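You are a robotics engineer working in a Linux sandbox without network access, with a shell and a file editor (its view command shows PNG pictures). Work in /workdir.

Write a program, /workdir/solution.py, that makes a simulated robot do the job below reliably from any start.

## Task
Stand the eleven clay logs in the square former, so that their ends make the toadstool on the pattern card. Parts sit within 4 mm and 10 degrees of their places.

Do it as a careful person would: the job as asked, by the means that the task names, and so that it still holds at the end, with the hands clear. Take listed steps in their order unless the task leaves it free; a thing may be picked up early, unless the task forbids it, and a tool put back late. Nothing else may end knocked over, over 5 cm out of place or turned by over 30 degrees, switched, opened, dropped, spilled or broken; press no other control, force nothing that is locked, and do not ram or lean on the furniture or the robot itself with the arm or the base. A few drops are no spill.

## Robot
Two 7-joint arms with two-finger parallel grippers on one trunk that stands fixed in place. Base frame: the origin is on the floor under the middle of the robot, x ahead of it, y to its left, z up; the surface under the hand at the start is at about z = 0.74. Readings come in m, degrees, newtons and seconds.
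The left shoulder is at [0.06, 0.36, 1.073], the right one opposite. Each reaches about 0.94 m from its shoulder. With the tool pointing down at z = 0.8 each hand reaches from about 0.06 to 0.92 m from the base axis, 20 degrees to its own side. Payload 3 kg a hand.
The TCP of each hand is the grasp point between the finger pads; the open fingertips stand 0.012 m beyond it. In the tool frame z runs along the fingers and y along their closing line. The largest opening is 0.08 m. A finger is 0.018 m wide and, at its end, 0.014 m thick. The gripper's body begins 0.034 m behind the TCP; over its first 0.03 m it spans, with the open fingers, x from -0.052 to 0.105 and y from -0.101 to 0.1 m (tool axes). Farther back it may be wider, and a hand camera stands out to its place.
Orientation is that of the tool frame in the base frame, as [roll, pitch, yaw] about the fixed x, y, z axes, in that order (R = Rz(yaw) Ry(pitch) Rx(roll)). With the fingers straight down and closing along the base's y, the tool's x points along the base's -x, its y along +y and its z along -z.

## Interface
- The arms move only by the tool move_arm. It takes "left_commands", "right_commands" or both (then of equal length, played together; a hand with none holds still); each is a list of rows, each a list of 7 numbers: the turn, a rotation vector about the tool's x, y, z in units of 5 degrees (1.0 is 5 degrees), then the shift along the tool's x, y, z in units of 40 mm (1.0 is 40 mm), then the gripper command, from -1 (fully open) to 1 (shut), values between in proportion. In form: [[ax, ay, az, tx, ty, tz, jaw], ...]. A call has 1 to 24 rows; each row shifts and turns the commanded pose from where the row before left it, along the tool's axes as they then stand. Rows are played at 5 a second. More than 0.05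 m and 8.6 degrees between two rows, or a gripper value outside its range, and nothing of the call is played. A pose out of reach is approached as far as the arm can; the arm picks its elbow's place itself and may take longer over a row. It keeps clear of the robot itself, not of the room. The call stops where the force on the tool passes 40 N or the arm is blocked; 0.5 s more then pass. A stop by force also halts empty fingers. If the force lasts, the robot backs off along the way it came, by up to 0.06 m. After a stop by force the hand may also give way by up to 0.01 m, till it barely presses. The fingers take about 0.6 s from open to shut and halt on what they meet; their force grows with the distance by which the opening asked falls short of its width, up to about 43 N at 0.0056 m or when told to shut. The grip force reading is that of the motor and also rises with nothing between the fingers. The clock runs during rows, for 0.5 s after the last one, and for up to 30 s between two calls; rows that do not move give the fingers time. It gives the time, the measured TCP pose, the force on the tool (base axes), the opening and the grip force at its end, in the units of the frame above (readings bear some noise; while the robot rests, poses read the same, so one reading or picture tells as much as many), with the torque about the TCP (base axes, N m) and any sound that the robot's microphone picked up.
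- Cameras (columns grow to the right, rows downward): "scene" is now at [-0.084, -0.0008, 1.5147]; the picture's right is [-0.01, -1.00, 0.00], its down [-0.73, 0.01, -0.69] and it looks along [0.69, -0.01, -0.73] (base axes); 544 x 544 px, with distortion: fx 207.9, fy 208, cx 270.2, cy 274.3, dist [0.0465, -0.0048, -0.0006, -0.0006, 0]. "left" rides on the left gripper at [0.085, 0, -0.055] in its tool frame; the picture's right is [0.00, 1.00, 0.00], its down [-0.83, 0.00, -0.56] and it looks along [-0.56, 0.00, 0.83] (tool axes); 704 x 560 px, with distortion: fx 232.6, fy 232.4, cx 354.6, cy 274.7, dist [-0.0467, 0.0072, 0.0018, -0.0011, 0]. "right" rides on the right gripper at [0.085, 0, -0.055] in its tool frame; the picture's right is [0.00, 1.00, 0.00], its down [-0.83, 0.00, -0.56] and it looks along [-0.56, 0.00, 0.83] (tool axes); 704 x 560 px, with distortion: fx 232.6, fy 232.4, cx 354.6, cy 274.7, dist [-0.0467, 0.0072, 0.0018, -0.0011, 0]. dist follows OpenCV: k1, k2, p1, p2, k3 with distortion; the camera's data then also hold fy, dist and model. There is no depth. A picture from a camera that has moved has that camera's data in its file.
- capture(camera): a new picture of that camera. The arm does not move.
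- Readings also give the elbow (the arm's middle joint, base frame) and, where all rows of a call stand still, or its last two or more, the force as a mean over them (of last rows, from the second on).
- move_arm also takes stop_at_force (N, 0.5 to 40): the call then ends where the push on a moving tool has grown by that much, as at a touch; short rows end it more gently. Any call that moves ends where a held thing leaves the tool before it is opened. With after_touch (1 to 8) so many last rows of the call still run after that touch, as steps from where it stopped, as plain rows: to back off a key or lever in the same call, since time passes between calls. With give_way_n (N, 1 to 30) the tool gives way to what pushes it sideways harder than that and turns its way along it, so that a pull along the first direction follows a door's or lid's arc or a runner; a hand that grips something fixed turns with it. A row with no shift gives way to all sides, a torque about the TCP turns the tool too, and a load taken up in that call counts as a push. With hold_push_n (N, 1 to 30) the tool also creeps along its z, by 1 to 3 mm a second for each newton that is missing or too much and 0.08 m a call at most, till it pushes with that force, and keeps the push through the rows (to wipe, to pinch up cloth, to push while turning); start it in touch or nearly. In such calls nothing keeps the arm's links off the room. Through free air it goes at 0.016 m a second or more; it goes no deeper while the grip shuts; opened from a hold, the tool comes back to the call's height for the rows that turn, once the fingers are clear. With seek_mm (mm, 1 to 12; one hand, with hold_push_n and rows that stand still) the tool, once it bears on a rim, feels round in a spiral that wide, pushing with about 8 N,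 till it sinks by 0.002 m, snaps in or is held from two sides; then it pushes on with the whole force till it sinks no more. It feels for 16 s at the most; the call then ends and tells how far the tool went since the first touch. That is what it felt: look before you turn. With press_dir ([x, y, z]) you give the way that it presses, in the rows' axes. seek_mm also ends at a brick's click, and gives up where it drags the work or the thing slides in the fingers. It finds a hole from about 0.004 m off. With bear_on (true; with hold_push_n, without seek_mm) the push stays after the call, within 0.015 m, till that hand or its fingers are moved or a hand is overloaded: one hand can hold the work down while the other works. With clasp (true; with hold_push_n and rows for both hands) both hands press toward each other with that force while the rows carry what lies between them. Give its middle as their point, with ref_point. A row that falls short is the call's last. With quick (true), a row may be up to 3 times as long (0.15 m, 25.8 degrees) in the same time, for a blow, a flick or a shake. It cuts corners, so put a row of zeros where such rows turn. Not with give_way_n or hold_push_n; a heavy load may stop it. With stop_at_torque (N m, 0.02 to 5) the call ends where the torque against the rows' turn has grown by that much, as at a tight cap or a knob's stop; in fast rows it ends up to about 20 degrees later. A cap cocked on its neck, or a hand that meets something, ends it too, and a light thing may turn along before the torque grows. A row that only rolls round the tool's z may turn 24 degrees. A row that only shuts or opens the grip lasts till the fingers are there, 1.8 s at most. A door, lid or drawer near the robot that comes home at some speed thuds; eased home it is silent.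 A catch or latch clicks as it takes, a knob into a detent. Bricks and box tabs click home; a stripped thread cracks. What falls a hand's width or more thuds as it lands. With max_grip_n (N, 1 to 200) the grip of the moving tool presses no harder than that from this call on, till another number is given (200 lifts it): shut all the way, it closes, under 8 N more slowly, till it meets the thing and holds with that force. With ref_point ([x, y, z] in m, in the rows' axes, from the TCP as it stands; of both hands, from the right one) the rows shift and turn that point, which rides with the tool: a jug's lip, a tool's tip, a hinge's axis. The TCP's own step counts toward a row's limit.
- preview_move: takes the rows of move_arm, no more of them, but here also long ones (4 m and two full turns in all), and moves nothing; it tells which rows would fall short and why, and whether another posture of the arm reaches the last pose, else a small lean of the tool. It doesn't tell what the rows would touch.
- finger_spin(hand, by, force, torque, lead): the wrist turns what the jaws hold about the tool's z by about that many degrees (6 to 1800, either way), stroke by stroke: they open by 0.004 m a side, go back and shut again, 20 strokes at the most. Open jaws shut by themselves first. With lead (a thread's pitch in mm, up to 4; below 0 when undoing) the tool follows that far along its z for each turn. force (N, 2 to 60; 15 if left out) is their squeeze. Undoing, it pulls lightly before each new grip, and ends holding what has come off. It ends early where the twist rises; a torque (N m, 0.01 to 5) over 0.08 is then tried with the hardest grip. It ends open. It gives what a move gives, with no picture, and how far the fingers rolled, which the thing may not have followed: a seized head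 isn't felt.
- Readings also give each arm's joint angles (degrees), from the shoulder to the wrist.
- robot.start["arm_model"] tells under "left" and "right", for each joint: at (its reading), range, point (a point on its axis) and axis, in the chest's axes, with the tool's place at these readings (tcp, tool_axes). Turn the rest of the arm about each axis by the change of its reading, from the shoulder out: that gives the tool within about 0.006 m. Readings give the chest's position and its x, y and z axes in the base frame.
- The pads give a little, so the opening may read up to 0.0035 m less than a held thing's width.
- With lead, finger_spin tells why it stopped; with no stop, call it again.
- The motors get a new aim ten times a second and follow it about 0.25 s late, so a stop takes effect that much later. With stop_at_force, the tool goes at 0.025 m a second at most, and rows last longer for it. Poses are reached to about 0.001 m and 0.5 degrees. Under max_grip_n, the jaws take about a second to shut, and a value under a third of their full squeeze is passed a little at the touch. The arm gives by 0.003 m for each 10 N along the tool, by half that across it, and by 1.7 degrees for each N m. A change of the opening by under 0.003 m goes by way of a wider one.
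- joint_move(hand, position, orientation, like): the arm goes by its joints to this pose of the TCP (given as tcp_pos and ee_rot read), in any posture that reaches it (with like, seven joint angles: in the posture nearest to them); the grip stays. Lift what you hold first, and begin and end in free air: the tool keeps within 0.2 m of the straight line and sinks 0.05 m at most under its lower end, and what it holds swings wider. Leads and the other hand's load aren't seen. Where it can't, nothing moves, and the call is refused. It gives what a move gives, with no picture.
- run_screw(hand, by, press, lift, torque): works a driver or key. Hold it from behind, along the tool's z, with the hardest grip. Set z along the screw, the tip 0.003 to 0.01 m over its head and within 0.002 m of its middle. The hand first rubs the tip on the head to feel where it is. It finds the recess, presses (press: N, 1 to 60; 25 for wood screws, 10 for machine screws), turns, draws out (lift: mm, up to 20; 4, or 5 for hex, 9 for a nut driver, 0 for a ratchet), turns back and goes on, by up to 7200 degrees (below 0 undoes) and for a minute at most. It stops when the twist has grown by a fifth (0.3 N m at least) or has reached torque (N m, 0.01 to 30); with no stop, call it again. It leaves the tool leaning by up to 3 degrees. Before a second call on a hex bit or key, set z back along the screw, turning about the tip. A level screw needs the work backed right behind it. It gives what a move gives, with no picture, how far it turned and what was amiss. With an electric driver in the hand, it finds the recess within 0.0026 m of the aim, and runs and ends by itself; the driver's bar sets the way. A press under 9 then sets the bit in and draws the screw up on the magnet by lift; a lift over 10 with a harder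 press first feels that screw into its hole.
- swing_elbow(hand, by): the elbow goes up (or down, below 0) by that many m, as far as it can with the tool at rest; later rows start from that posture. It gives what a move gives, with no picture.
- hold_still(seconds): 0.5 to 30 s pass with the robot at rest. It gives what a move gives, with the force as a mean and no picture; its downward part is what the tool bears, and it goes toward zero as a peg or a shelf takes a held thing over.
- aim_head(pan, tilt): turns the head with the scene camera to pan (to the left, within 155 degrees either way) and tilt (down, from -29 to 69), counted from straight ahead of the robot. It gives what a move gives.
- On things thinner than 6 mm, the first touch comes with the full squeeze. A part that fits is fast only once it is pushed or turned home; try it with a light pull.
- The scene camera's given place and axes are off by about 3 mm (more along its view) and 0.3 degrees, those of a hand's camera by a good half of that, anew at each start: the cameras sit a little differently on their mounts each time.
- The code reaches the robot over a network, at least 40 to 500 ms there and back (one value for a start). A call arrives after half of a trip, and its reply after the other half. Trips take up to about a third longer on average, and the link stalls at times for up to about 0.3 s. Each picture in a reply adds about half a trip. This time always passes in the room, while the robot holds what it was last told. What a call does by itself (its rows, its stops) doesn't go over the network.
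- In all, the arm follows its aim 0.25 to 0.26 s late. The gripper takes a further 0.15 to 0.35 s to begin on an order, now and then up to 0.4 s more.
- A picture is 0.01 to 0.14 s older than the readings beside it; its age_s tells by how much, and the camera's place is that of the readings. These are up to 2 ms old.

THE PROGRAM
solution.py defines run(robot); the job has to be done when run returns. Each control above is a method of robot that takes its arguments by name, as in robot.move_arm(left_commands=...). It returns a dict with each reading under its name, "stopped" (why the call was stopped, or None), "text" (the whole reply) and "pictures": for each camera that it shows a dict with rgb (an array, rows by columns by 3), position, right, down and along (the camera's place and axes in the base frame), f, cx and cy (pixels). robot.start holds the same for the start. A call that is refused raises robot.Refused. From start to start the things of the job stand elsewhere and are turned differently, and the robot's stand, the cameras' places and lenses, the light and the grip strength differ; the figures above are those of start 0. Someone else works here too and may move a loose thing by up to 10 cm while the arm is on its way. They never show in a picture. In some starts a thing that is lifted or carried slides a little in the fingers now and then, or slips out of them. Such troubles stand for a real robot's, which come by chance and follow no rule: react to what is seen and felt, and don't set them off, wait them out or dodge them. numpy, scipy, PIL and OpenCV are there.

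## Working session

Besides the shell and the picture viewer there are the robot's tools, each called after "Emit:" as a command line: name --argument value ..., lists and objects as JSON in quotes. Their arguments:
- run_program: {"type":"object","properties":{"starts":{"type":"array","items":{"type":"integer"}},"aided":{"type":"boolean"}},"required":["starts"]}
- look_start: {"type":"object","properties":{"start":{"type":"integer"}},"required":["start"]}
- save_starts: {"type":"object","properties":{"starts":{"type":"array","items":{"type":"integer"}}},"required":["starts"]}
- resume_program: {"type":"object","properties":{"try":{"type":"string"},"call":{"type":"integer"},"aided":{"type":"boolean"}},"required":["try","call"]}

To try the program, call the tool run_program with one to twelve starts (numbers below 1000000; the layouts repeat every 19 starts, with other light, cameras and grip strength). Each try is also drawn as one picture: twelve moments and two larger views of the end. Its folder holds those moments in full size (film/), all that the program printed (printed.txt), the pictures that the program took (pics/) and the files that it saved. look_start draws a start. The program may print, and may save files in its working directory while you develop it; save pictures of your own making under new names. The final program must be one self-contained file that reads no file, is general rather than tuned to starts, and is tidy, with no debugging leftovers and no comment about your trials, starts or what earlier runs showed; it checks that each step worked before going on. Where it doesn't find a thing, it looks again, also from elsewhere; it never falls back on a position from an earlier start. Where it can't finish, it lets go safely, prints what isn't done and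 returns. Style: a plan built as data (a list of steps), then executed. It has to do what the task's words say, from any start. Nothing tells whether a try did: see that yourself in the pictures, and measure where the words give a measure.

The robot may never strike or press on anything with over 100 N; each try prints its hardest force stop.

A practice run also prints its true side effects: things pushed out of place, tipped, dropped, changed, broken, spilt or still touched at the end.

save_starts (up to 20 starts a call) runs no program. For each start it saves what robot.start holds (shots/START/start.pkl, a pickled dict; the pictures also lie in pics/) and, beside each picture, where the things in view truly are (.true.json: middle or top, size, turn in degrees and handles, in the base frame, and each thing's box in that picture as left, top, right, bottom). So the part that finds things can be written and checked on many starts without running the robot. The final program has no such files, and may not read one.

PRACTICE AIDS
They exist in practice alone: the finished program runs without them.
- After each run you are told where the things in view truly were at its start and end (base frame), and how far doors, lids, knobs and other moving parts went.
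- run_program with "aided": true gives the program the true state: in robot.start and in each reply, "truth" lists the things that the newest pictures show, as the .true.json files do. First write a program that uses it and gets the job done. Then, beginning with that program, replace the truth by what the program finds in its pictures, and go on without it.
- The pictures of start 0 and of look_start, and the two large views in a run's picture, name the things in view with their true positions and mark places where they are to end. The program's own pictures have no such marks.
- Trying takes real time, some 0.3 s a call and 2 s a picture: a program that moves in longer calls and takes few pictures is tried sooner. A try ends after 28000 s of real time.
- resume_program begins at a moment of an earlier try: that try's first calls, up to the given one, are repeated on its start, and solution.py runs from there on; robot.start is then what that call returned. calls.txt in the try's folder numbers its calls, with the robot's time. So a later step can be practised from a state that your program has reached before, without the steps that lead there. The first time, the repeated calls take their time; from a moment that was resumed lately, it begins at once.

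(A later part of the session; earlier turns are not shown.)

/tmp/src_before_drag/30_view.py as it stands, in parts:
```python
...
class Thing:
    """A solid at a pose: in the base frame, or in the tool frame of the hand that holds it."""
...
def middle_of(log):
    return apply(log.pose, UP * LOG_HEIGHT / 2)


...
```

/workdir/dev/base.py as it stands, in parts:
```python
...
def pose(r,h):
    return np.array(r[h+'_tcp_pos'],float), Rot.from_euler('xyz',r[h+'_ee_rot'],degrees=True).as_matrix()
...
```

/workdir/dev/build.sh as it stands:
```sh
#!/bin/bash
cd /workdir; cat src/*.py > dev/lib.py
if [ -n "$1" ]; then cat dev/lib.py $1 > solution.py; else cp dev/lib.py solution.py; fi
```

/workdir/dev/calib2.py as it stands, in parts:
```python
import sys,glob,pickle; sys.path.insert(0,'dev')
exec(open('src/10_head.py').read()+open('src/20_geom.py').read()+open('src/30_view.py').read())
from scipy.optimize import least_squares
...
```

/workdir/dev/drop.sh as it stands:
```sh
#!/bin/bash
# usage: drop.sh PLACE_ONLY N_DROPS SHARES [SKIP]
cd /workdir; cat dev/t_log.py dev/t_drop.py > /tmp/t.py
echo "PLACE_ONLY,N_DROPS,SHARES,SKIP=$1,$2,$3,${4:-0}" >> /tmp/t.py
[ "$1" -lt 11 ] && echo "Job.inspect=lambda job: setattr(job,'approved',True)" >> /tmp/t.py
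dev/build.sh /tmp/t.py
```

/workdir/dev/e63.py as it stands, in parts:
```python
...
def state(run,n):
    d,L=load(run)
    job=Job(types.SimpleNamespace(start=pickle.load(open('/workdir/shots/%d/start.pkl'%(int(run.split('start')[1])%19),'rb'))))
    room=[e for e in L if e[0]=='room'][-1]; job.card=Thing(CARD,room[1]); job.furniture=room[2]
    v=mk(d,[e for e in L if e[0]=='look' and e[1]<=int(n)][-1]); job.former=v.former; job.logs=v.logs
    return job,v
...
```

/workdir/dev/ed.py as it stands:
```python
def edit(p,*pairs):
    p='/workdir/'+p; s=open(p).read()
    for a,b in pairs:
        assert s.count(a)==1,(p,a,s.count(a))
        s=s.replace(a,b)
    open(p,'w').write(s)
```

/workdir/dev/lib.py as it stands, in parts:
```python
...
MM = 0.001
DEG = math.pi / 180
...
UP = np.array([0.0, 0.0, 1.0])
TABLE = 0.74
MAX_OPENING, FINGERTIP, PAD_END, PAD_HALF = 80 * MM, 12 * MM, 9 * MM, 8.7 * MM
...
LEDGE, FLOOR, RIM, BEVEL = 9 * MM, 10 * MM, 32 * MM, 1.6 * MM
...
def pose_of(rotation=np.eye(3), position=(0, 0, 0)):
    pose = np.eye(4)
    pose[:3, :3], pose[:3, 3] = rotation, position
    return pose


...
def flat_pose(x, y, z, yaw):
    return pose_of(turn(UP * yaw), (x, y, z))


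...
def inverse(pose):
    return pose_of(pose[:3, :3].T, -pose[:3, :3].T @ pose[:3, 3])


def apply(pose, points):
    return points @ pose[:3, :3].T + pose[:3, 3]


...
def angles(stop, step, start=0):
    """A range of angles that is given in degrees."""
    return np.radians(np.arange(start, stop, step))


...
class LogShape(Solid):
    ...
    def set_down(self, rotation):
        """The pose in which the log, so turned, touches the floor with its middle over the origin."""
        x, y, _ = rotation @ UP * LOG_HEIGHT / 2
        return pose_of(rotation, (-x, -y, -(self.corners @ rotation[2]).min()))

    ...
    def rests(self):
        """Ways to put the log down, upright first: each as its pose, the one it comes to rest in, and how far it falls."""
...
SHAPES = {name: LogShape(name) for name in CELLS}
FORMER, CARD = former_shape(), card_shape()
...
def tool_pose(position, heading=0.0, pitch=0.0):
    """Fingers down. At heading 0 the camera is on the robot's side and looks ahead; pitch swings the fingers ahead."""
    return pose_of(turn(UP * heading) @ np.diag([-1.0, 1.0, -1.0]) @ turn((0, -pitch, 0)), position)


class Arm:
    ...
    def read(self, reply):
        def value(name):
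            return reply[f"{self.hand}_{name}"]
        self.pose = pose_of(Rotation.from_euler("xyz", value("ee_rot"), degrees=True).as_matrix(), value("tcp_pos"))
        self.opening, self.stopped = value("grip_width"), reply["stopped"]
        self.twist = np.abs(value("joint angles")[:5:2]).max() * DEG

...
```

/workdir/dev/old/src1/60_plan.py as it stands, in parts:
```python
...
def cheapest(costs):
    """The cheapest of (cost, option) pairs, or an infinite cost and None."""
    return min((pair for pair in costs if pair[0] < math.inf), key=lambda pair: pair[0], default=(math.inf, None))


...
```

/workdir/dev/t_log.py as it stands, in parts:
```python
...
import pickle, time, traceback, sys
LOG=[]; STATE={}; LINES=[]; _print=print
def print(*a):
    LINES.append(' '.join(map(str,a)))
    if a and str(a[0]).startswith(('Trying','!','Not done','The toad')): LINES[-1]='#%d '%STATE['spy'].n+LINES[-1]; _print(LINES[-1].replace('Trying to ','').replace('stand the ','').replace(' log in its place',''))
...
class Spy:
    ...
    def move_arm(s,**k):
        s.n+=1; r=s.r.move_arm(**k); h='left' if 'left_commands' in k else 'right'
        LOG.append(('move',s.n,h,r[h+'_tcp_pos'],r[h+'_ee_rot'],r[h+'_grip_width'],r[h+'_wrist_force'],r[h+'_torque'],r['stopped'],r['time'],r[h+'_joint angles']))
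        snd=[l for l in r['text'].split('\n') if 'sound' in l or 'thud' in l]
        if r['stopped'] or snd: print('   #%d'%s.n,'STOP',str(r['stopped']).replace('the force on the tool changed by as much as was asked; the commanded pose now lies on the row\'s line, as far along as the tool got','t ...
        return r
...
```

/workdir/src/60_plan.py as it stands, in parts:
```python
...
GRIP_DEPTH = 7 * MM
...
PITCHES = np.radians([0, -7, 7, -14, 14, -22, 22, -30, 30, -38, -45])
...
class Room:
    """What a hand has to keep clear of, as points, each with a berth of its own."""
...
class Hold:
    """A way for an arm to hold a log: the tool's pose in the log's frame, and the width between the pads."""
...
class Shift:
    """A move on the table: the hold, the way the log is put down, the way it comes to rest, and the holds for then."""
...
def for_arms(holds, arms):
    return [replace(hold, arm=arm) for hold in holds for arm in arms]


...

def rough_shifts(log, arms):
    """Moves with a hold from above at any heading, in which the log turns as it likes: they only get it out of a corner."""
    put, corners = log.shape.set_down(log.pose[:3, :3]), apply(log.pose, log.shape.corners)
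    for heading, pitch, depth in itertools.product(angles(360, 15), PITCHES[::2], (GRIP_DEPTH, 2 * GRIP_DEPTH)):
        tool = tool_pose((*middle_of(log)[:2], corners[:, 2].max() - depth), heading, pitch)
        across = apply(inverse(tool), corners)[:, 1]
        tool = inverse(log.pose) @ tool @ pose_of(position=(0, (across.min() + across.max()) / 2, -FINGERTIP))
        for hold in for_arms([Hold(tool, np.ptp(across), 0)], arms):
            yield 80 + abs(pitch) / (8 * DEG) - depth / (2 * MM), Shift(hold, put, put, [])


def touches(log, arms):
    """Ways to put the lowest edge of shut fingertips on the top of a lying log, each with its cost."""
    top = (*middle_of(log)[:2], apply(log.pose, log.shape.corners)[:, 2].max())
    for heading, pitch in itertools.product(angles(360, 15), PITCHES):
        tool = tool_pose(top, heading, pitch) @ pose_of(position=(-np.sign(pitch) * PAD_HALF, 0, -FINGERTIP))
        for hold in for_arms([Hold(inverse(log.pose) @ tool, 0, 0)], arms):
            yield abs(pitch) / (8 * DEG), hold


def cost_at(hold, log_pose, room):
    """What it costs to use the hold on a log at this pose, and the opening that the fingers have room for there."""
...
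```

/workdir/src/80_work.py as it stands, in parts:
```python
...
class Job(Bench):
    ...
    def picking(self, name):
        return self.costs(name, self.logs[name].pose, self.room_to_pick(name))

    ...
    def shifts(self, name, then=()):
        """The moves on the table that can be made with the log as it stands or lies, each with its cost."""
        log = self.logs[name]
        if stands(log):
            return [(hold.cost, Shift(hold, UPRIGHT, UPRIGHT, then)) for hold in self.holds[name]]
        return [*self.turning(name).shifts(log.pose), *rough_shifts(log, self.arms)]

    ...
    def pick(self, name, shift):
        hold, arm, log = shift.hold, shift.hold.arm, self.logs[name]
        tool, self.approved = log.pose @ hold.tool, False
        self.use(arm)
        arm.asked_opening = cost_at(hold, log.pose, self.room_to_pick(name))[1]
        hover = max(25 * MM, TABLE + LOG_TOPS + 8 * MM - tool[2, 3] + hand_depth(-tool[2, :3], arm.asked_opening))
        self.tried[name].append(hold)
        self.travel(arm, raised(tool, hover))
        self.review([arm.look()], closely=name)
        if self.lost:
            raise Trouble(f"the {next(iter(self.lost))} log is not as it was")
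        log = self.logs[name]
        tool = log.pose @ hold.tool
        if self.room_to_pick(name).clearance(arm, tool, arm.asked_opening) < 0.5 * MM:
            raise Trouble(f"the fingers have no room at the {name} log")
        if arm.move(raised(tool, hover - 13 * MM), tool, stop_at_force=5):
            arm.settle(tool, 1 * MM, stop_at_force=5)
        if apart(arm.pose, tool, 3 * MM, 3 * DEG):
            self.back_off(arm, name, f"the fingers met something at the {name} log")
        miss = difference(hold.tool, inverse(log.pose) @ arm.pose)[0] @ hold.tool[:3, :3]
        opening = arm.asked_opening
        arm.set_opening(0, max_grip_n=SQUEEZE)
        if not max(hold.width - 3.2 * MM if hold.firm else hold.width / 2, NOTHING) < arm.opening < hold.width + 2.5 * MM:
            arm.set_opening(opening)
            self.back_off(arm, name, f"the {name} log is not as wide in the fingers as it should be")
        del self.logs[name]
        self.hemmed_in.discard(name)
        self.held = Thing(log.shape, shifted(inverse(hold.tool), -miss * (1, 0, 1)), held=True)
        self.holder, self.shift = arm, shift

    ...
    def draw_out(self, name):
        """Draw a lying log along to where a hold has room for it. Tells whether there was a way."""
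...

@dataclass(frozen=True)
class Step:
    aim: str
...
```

```bash
cd /workdir; export OMP_NUM_THREADS=1; cat > /tmp/p.py <<'EOF'
import sys,re; sys.path.insert(0,'dev'); from ed import edit
edit('src/80_work.py',
("        self.hemmed_in.discard(name)\n","        self.hemmed_in.discard(name)\n        self.draws[name] = 0\n"))
edit('src/60_plan.py',
('''    put, corners = log.shape.set_down(log.pose[:3, :3]), apply(log.pose, log.shape.corners)
    for heading, pitch, depth in itertools.product(angles(360, 15), PITCHES[::2], (GRIP_DEPTH, 2 * GRIP_DEPTH)):
        tool = tool_pose((*middle_of(log)[:2], corners[:, 2].max() - depth), heading, pitch)
        across = apply(inverse(tool), corners)[:, 1]
        tool = inverse(log.pose) @ tool @ pose_of(position=(0, (across.min() + across.max()) / 2, -FINGERTIP))
        for hold in for_arms([Hold(tool, np.ptp(across), 0)], arms):
            yield 80 + abs(pitch) / (8 * DEG) - depth / (2 * MM), Shift(hold, put, put, [])
''','''    put = log.shape.set_down(log.pose[:3, :3])
    for heading, pitch, depth in itertools.product(angles(360, 15), PITCHES[::2], (GRIP_DEPTH, 2 * GRIP_DEPTH)):
        tip = inverse(log.pose) @ tool_pose(top_of(log) - UP * depth, heading, pitch)
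        x, y, z = apply(inverse(tip), log.shape.skin).T
        across = y[(np.abs(x) < PAD_HALF + 1 * MM) & (z < 2 * MM)]
        if len(across) > 3:
            tool = tip @ pose_of(position=(0, (across.min() + across.max()) / 2, -FINGERTIP))
            for hold in for_arms([Hold(tool, np.ptp(across), 0)], arms):
                yield 80 + abs(pitch) / (8 * DEG) - depth / (2 * MM), Shift(hold, put, put, [])
'''),
('''    top = (*middle_of(log)[:2], apply(log.pose, log.shape.corners)[:, 2].max())
''',''),("tool_pose(top, heading, pitch) @ pose_of(position=(-np","tool_pose(top_of(log), heading, pitch) @ pose_of(position=(-np"))
edit('src/30_view.py',('''@dataclass
class Marks''','''def top_of(log):
    """The point over the log's middle that is level with its highest corner."""
    return np.r_[middle_of(log)[:2], apply(log.pose, log.shape.corners)[:, 2].max()]


@dataclass
class Marks'''))
EOF
python /tmp/p.py; dev/build.sh; cat > dev/e68.py <<'EOF'
from e63 import *
job,v=state('033_start85',80)
for name in ('brown','cream','large red','dark green','yellow'):
  sh=SHAPES[name]; ends=sorted({e for _,e,_ in sh.rests[2:]})
  for e in ends:
    P=flat_pose(0.6,0.0,TABLE,0.1)@sh.rests[e][0]; log=Thing(sh,P); R=Room(job.furniture,[log])
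    S=[(c,s) for c,s in rough_shifts(log,job.arms[:1]) if abs(s.hold.tool[:3,2]@P[2,:3])>0.999 and cost_at(s.hold,P,R)[0]<99]
    print(name,e,'h %.0f'%((top_of(log)[2]-TABLE)*1e3),[(int(c),round(s.hold.width*1e3)) for c,s in S][:14])
EOF
cd dev; python e68.py
```

```text
brown 17 h 11 [(76, 17), (76, 18), (76, 66), (76, 67), (76, 61), (76, 49), (76, 42), (76, 52), (76, 67), (76, 69), (76, 67), (76, 17), (76, 18), (76, 66)]
brown 48 h 11 [(76, 66), (76, 68), (76, 74), (76, 73), (76, 63), (76, 49), (76, 42), (76, 52), (76, 66), (76, 74), (76, 73), (76, 66), (76, 68), (76, 74)]
cream 3 h 21 [(76, 19), (73, 19), (76, 20), (73, 20), (76, 26), (73, 26), (76, 37), (73, 37), (76, 42), (73, 43), (76, 43), (73, 44), (76, 42), (73, 42)]
cream 18 h 17 [(76, 23), (73, 23), (76, 24), (73, 24), (76, 30), (73, 30), (76, 41), (73, 41), (76, 44), (73, 44), (76, 44), (73, 44), (76, 42), (73, 42)]
cream 30 h 20 [(76, 17), (73, 17), (76, 19), (73, 19), (76, 25), (73, 25), (73, 41), (76, 43), (73, 44), (76, 44), (73, 44), (76, 42), (73, 42), (76, 44)]
cream 49 h 17 [(76, 16), (73, 16), (76, 17), (73, 17), (76, 24), (73, 24), (73, 41), (76, 42), (73, 44), (76, 43), (73, 44), (76, 42), (73, 42), (76, 43)]
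large red 18 h 28 [(76, 22), (73, 22), (76, 24), (73, 24), (76, 30), (73, 30), (76, 46), (73, 49), (76, 48), (73, 50), (76, 47), (73, 48), (76, 42), (73, 42)]
large red 36 h 36 [(76, 2), (73, 8), (76, 3), (73, 9), (76, 8), (73, 15), (76, 20), (73, 46), (76, 42), (73, 48), (76, 43), (73, 47), (76, 41), (73, 42)]
large red 50 h 28 [(76, 38), (73, 38), (76, 40), (73, 40), (76, 48), (73, 48), (76, 53), (73, 53), (76, 53), (73, 53), (76, 50), (73, 50), (76, 42), (73, 42)]
large red 61 h 32 [(76, 12), (73, 30), (76, 12), (73, 31), (76, 19), (73, 39), (76, 42), (73, 50), (76, 45), (73, 51), (76, 45), (73, 48), (76, 42), (73, 42)]
dark green 17 h 12 [(76, 40), (76, 41), (76, 57), (76, 60), (76, 58), (76, 49), (76, 42), (76, 51), (76, 59), (76, 59), (76, 48), (76, 40), (76, 41), (76, 57)]
dark green 32 h 47 [(76, 14), (73, 14), (76, 15), (73, 15), (76, 21), (73, 21), (76, 38), (73, 39), (76, 41), (73, 42), (76, 41), (73, 41), (76, 41), (73, 41)]
dark green 47 h 12 [(76, 48), (76, 50), (76, 58), (76, 61), (76, 59), (76, 49), (76, 42), (76, 51), (76, 60), (76, 61), (76, 56), (76, 48), (76, 50), (76, 58)]
yellow 17 h 25 [(76, 3), (73, 7), (76, 3), (73, 8), (76, 8), (73, 13), (73, 39), (73, 41), (76, 40), (73, 41), (76, 27), (73, 41), (76, 21), (73, 28)]
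yellow 32 h 25 [(76, 6), (73, 6), (76, 7), (73, 7), (76, 13), (73, 13), (76, 20), (73, 20), (76, 28), (73, 38), (76, 35), (73, 41), (76, 40), (73, 41)]
yellow 55 h 18 [(76, 2), (73, 18), (76, 3), (73, 19), (76, 8), (73, 25), (73, 49), (76, 42), (73, 50), (76, 43), (73, 48), (76, 41), (73, 42), (76, 43)]
```

```bash
cd /workdir; export OMP_NUM_THREADS=1; cat > /tmp/p.py <<'EOF'
import sys,re; sys.path.insert(0,'dev'); from ed import edit
s=open('src/60_plan.py').read()
a=s.index("def rough_shifts("); b=s.index("def touches(")
s=s[:a]+'''def rough_shifts(log, former, arms):
    """Moves with a hold from above at any heading, in which the log turns as it likes: they only get it out of a corner."""
    put = log.shape.set_down(log.pose[:3, :3])
    for heading, pitch, depth in itertools.product(angles(360, 15), PITCHES[::2], (GRIP_DEPTH, 2 * GRIP_DEPTH)):
        tip = inverse(log.pose) @ tool_pose(top_of(log) - UP * depth, heading, pitch)
        across = apply(inverse(tip), log.shape.corners)[:, 1]
        tool, width = tip @ pose_of(position=(0, (across.min() + across.max()) / 2, -FINGERTIP)), np.ptp(across)
        walls = apply(inverse(log.pose @ tool) @ former.pose, FORMER.skin)
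        if not (np.abs(walls) < (PAD_HALF, width / 2 + 7 * MM, FINGERTIP)).all(1).any():
            for hold in for_arms([Hold(tool, width, 0)], arms):
                yield 80 + abs(pitch) / (8 * DEG) - depth / (2 * MM), Shift(hold, put, put, [])


'''+s[b:]
open('src/60_plan.py','w').write(s)
edit('src/80_work.py',("rough_shifts(log, self.arms)","rough_shifts(log, self.former, self.arms)"))
EOF
python /tmp/p.py; dev/build.sh; cat > dev/e69.py <<'EOF'
from e63 import *
job,v=state('033_start85',80); job.logs={}; rng=np.random.default_rng(1)
def draw(name,hold,goal): out.append(np.round((goal-job.logs[name].pose)[:2,3]*1e3))
job.draw=draw
for name in ('cream','large red','light green','small red','brown'):
  sh=SHAPES[name]; ends=sorted({e for _,e,_ in sh.rests[2:]}); res=[]
  while len(res)<6:
    P=job.former.pose@flat_pose(*rng.uniform(-.03,.03,2),FLOOR,rng.integers(4)*math.pi/2+rng.normal()*0.2)@sh.rests[rng.choice(ends)][0]
    m=np.abs(apply(inverse(job.former.pose)@P,sh.corners)[:,:2]).max()
    if not 0.033<m<0.036: continue
    job.logs={name:Thing(sh,P)}; pk=job.picking(name); out=[]
    c=cheapest(job.shifts(name),lambda s: pk(s.hold))[0]
    res.append(round(float(c)) if c<math.inf else ('draw',job.draw_out(name),out))
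  print(name,res,flush=True)
EOF
cd dev; python e69.py
```

```text
cream [('draw', True, [array([  6., -10.])]), ('draw', True, [array([10., -6.])]), ('draw', True, [array([  6., -10.])]), ('draw', True, [array([-6., 10.])]), ('draw', True, [array([-10.,  -6.])]), ('draw', True, [array([ -6., -10.])])]
large red [22, 16, ('draw', True, [array([-10.,   6.])]), 76, 20, 19]
light green [('draw', False, []), ('draw', False, []), 23, 77, ('draw', False, []), ('draw', False, [])]
small red [('draw', True, [array([ -6., -10.])]), ('draw', True, [array([  0., -12.])]), 20, ('draw', True, [array([  0., -12.])]), 37, ('draw', True, [array([  0., -12.])])]
brown [('draw', False, []), ('draw', False, []), ('draw', False, []), ('draw', False, []), ('draw', False, []), ('draw', False, [])]
```

```bash
cd /workdir; export OMP_NUM_THREADS=1; python - <<'EOF'
import sys; sys.path.insert(0,'dev'); from ed import edit
edit('dev/t_log.py',("        s.n+=1; r=s.r.move_arm(**k);","        assert s.n<CAP,'cap'\n        s.n+=1; r=s.r.move_arm(**k);"),("LOG=[]; STATE","CAP=800; LOG=[]; STATE"))
EOF
dev/drop.sh 4 "['large red','cream']" "[-1,-1,0.9,1.0]" 0; echo "CAP=450" >> solution.py; tail -3 solution.py
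```

```text
PLACE_ONLY,N_DROPS,SHARES,SKIP=4,['large red','cream'],[-1,-1,0.9,1.0],0
Job.inspect=lambda job: setattr(job,'approved',True)
CAP=450
```

Emit:
run_program --starts '[83,85,73,81]' --aided true

```text
start 83: the program ran to its end; ended at 657 s after 245 calls; force stops 0; side effects: none; picture: runs/034_start83/film.png
truly, at the start (base frame, m): square cane former middle [0.763, 0.036, 0.756], turned -70.0 degrees; dark green clay log middle [0.638, 0.172, 0.76], turned -148.0 degrees; light green clay log middle [0.541, 0.348, 0.76], turned 104.0 degrees; small blue clay log middle [0.603, 0.247, 0.76], turned 75.0 degrees; cream clay log middle [0.575, 0.08, 0.76], turned 54.0 degrees; large blue clay log middle [0.812, -0.084, 0.76], turned 163.0 degrees; brown clay log middle [0.579, 0.031, 0.76], turned 157.0 degrees; small red clay log middle [0.692, -0.079, 0.76], turned 95.0 degrees; large red clay log middle [0.753, 0.149, 0.76], turned 167.0 degrees; medium red clay log middle [0.638, 0.104, 0.76], turned 117.0 degrees; yellow clay log middle [0.745, 0.319, 0.76], turned -73.0 degrees; curved blue clay log middle [0.564, 0.149, 0.76], turned 33.0 degrees; tiny purple toadstool middle [0.519, 0.462, 0.758], turned -90.0 degrees; stone well middle [0.587, 0.46, 0.75], turned -90.0 degrees; blue garden seat middle [0.649, 0.46, 0.755], turned -102.0 degrees; tiny yellow toadstool middle [0.532, 0.527, 0.758], turned -90.0 degrees
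truly, at the end (base frame, m): square cane former middle [0.763, 0.036, 0.756], turned -70.0 degrees; dark green clay log middle [0.638, 0.172, 0.76], turned -148.0 degrees; light green clay log middle [0.541, 0.348, 0.76], turned 104.0 degrees; small blue clay log middle [0.603, 0.247, 0.76], turned 75.0 degrees; cream clay log middle [0.778, 0.038, 0.77], turned 112.0 degrees; large blue clay log middle [0.812, -0.084, 0.76], turned 163.0 degrees; brown clay log middle [0.761, 0.036, 0.77], turned 112.0 degrees; small red clay log middle [0.754, 0.007, 0.77], turned 110.0 degrees; large red clay log middle [0.742, 0.03, 0.77], turned 110.0 degrees; medium red clay log middle [0.638, 0.104, 0.76], turned 117.0 degrees; yellow clay log middle [0.745, 0.319, 0.76], turned -73.0 degrees; curved blue clay log middle [0.564, 0.149, 0.76], turned 33.0 degrees; tiny yellow toadstool middle [0.532, 0.527, 0.758], turned -90.0 degrees; orange snail middle [0.596, 0.533, 0.756], turned -70.0 degrees; rose arch middle [0.655, 0.534, 0.768], turned -82.0 degrees; tiny orange toadstool middle [0.482, 0.597, 0.758], turned -90.0 degrees
#45 ! dropped large red -1 15
#46 large red: the large red log slipped out of the fingers.
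#88 large red: the former has been moved.
#143 ! dropped cream -1 15
#144 cream: the cream log slipped out of the fingers.
#245 The toadstool stands in the former.

start 85: the program ran to its end; ended at 1294 s after 450 calls; force stops 1, the hardest at 40 N; side effects: none; picture: runs/034_start85/film.png
truly, at the start (base frame, m): square cane former middle [0.738, 0.1, 0.756], turned -114.0 degrees; dark green clay log middle [0.503, -0.25, 0.76], turned -166.0 degrees; light green clay log middle [0.597, 0.179, 0.76], turned 148.0 degrees; small blue clay log middle [0.778, -0.027, 0.76], turned 140.0 degrees; cream clay log middle [0.665, -0.158, 0.76], turned 43.0 degrees; large blue clay log middle [0.673, -0.27, 0.76], turned -141.0 degrees; brown clay log middle [0.466, -0.062, 0.76], turned 83.0 degrees; small red clay log middle [0.603, 0.012, 0.76], turned -114.0 degrees; large red clay log middle [0.546, -0.001, 0.76], turned 69.0 degrees; medium red clay log middle [0.677, -0.096, 0.76], turned -63.0 degrees; yellow clay log middle [0.479, 0.085, 0.76], turned 133.0 degrees; curved blue clay log middle [0.725, -0.224, 0.76], turned 103.0 degrees; blue garden seat middle [0.599, 0.36, 0.755], turned -102.0 degrees; picket fence middle [0.652, 0.357, 0.755], turned -84.0 degrees; stone well middle [0.537, 0.36, 0.75], turned -90.0 degrees; picket fence middle [0.699, 0.357, 0.755], turned -95.0 degrees
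truly, at the end (base frame, m): square cane former middle [0.738, 0.1, 0.756], turned -114.0 degrees; dark green clay log middle [0.503, -0.25, 0.76], turned -166.0 degrees; light green clay log middle [0.597, 0.179, 0.76], turned 148.0 degrees; small blue clay log middle [0.778, -0.027, 0.76], turned 140.0 degrees; cream clay log middle [0.809, 0.058, 0.747], turned -48.0 degrees; large blue clay log middle [0.673, -0.27, 0.76], turned -141.0 degrees; brown clay log middle [0.738, 0.099, 0.77], turned 156.0 degrees; small red clay log middle [0.603, 0.012, 0.76], turned -114.0 degrees; large red clay log middle [0.73, 0.081, 0.77], turned 157.0 degrees; medium red clay log middle [0.677, -0.096, 0.76], turned -63.0 degrees; yellow clay log middle [0.479, 0.085, 0.76], turned 133.0 degrees; curved blue clay log middle [0.725, -0.224, 0.76], turned 103.0 degrees; pattern card middle [0.926, -0.005, 0.873], turned -90.0 degrees; steel baking rack middle [0.672, -0.535, 0.763], turned -90.0 degrees; baking pin middle [0.622, -0.385, 0.818], turned -90.0 degrees; baking pin middle [0.672, -0.385, 0.818], turned -90.0 degrees
wide in the fingers as it should be.
#248 have no log astray in the former or hemmed in: the large red log is not as wide in the fingers as it should be.
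#265 have no log astray in the former or hemmed in: the large red log is not as wide in the fingers as it should be.
#283 have no log astray in the former or hemmed in: the large red log is not as wide in the fingers as it should be.
#298 have no log astray in the former or hemmed in: the large red log is not as wide in the fingers as it should be.
#316 have no log astray in the former or hemmed in: the large red log is not as wide in the fingers as it should be.
#430 ! dropped cream -1 20
#431 cream: the cream log slipped out of the fingers.
#449 cream: the cream log is hemmed in.
#449 ! draw cream [0.824 0.071 0.748] [0.818 0.061 0.746]
Traceback (most recent call last):
  File "solution.py", line 1957, in run
    try: _run(spy)
         ~~~~^^^^^
  File "solution.py", line 1881, in run
    execute(plan, robot.Refused)
    ~~~~~~~^^^^^^^^^^^^^^^^^^^^^
  File "solution.py", line 1870, in execute
    step.act()
    ~~~~~~~~^^
  File "solution.py", line 1799, in free_strays
    elif not any(map(self.move_on_table, strays)) and not any(map(self.make_room, strays)):
                                                          ~~~^^^^^^^^^^^^^^^^^^^^^^^^^^^^^
  File "solution.py", line 1735, in make_room
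    return (not stands(log) and self.draws[name] < 4 and self.draw_out(name)
                                                         ~~~~~~~~~~~~~^^^^^^
  File "solution.py", line 1728, in draw_out
    self.draw(name, hold, raised(way[-1], -2 * MM))
    ~~~~~~~~~^^^^^^^^^^^^^^^^^^^^^^^^^^^^^^^^^^^^^^
  File "solution.py", line 1919, in g
    r=f(self,*a,**k)
  File "solution.py", line 1706, in draw
    arm.move(raised(tool, end[2, 3] - tool[2, 3] - 2 * MM), step=1.5 * MM, stop_at_force=10)
    ~~~~~~~~^^^^^^^^^^^^^^^^^^^^^^^^^^^^^^^^^^^^^^^^^^^^^^^^^^^^^^^^^^^^^^^^^^^^^^^^^^^^^^^^
  File "solution.py", line 924, in move
    self.play(self.course(self.aim, poses, step) + [goal] * rest, **options)
    ~~~~~~~~~^^^^^^^^^^^^^^^^^^^^^^^^^^^^^^^^^^^^^^^^^^^^^^^^^^^^^^^^^^^^^^^
  File "solution.py", line 910, in play
    self.read(self.robot.move_arm(**{f"{self.hand}_commands": rows[first:first + 24]}, **options))
              ~~~~~~~~~~~~~~~~~~~^^^^^^^^^^^^^^^^^^^^^^^^^^^^^^^^^^^^^^^^^^^^^^^^^^^^^^^^^^^^^^^^
  File "solution.py", line 1903, in move_arm
    assert s.n<CAP,'cap'
           ^^^^^^^
AssertionError: cap

start 73: the program ran to its end; ended at 667 s after 188 calls; force stops 0; side effects: none; picture: runs/034_start73/film.png
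truly, at the start (base frame, m): square cane former middle [0.736, -0.116, 0.756], turned -113.0 degrees; dark green clay log middle [0.846, -0.056, 0.76], turned 75.0 degrees; light green clay log middle [0.675, 0.098, 0.76], turned 133.0 degrees; small blue clay log middle [0.696, 0.032, 0.76], turned -85.0 degrees; cream clay log middle [0.738, 0.154, 0.76], turned -150.0 degrees; large blue clay log middle [0.62, -0.265, 0.76], turned -174.0 degrees; brown clay log middle [0.801, 0.029, 0.76], turned 135.0 degrees; small red clay log middle [0.532, -0.159, 0.76], turned 126.0 degrees; large red clay log middle [0.522, 0.054, 0.76], turned -8.0 degrees; medium red clay log middle [0.738, -0.292, 0.76], turned 15.0 degrees; yellow clay log middle [0.609, -0.041, 0.76], turned -21.0 degrees; curved blue clay log middle [0.739, -0.373, 0.76], turned 52.0 degrees; baking pin middle [0.672, -0.485, 0.818], turned -90.0 degrees; baking pin middle [0.722, -0.485, 0.818], turned -90.0 degrees; blue garden seat middle [0.649, 0.26, 0.755], turned -102.0 degrees; stone well middle [0.587, 0.26, 0.75], turned -90.0 degrees
truly, at the end (base frame, m): square cane former middle [0.736, -0.116, 0.756], turned -113.0 degrees; dark green clay log middle [0.846, -0.056, 0.76], turned 75.0 degrees; light green clay log middle [0.675, 0.098, 0.76], turned 133.0 degrees; small blue clay log middle [0.696, 0.032, 0.76], turned -85.0 degrees; cream clay log middle [0.738, 0.154, 0.76], turned -150.0 degrees; large blue clay log middle [0.62, -0.265, 0.76], turned -174.0 degrees; brown clay log middle [0.719, -0.113, 0.756], turned -113.0 degrees; small red clay log middle [0.532, -0.159, 0.76], turned 126.0 degrees; large red clay log middle [0.537, -0.071, 0.76], turned 60.0 degrees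; medium red clay log middle [0.738, -0.292, 0.76], turned 15.0 degrees; yellow clay log middle [0.609, -0.041, 0.76], turned -21.0 degrees; curved blue clay log middle [0.739, -0.373, 0.76], turned 52.0 degrees; baking pin middle [0.672, -0.485, 0.818], turned -90.0 degrees; garden base middle [0.632, 0.512, 0.753], turned -90.0 degrees; baking pin middle [0.722, -0.485, 0.818], turned -90.0 degrees; tiny orange toadstool middle [0.482, 0.397, 0.758], turned -90.0 degrees
#58 ! dropped large red 1.0 8
#59 large red: the large red log slipped out of the fingers.
#106 ! draw brown [ 0.74  -0.109  0.758] [ 0.65  -0.109  0.756]
#131 ! draw brown [ 0.737 -0.12   0.757] [ 0.757 -0.155  0.755]
#146 ! draw brown [ 0.737 -0.117  0.758] [ 0.659 -0.072  0.756]
#171 ! draw brown [ 0.737 -0.12   0.758] [ 0.757 -0.155  0.756]
#186 ! blockers brown []
#186 have no log astray in the former or hemmed in: no grip reaches the brown log.
#186 ! blockers brown []
#186 have no log astray in the former or hemmed in: no grip reaches the brown log.
#186 ! blockers brown []
#186 have no log astray in the former or hemmed in: no grip reaches the brown log.
#186 ! blockers brown []
#186 have no log astray in the former or hemmed in: no grip reaches the brown log.
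#188 Not done: have no log astray in the former or hemmed in; brown; large red; cream; small red; check the finished picture.

start 81: the program ran to its end; ended at 154 s after 35 calls; force stops 0; side effects: none; picture: runs/034_start81/film.png
truly, at the start (base frame, m): square cane former middle [0.717, 0.045, 0.756], turned -90.0 degrees; dark green clay log middle [0.656, 0.154, 0.76], turned -163.0 degrees; light green clay log middle [0.813, 0.074, 0.76], turned -32.0 degrees; small blue clay log middle [0.542, 0.025, 0.76], turned -176.0 degrees; cream clay log middle [0.832, 0.264, 0.76], turned 83.0 degrees; large blue clay log middle [0.834, -0.07, 0.76], turned 58.0 degrees; brown clay log middle [0.52, -0.043, 0.76], turned 73.0 degrees; small red clay log middle [0.581, -0.066, 0.76], turned -124.0 degrees; large red clay log middle [0.808, 0.21, 0.76], turned 60.0 degrees; medium red clay log middle [0.676, 0.218, 0.76], turned -36.0 degrees; yellow clay log middle [0.662, -0.111, 0.76], turned -92.0 degrees; curved blue clay log middle [0.607, 0.244, 0.76], turned -85.0 degrees; tiny purple toadstool middle [0.519, 0.412, 0.758], turned -90.0 degrees; stone well middle [0.587, 0.41, 0.75], turned -90.0 degrees; baking pin middle [0.672, -0.335, 0.818], turned -90.0 degrees; baking pin middle [0.722, -0.335, 0.818], turned -90.0 degrees
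truly, at the end (base frame, m): square cane former middle [0.717, 0.045, 0.756], turned -90.0 degrees; dark green clay log middle [0.656, 0.154, 0.76], turned -163.0 degrees; light green clay log middle [0.813, 0.074, 0.76], turned -32.0 degrees; small blue clay log middle [0.542, 0.025, 0.76], turned -176.0 degrees; cream clay log middle [0.832, 0.264, 0.76], turned 83.0 degrees; large blue clay log middle [0.834, -0.07, 0.76], turned 58.0 degrees; brown clay log middle [0.721, 0.053, 0.762], turned 141.0 degrees; small red clay log middle [0.581, -0.066, 0.76], turned -124.0 degrees; large red clay log middle [0.808, 0.21, 0.76], turned 60.0 degrees; medium red clay log middle [0.676, 0.218, 0.76], turned -36.0 degrees; yellow clay log middle [0.662, -0.111, 0.76], turned -92.0 degrees; curved blue clay log middle [0.607, 0.244, 0.76], turned -85.0 degrees; tiny yellow toadstool middle [0.532, 0.477, 0.758], turned -90.0 degrees; rose arch middle [0.655, 0.484, 0.768], turned -82.0 degrees; orange snail middle [0.596, 0.483, 0.756], turned -70.0 degrees; tiny orange toadstool middle [0.482, 0.547, 0.758], turned -90.0 degrees
#25 brown: the brown log slipped out of the fingers.
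#34 ! blockers brown []
#34 have no log astray in the former or hemmed in: no grip reaches the brown log.
#34 ! blockers brown []
#34 have no log astray in the former or hemmed in: no grip reaches the brown log.
#34 ! blockers brown []
#34 have no log astray in the former or hemmed in: no grip reaches the brown log.
#34 ! blockers brown []
#34 have no log astray in the former or hemmed in: no grip reaches the brown log.
#35 Not done: have no log astray in the former or hemmed in; brown; large red; cream; small red; check the finished picture.
```

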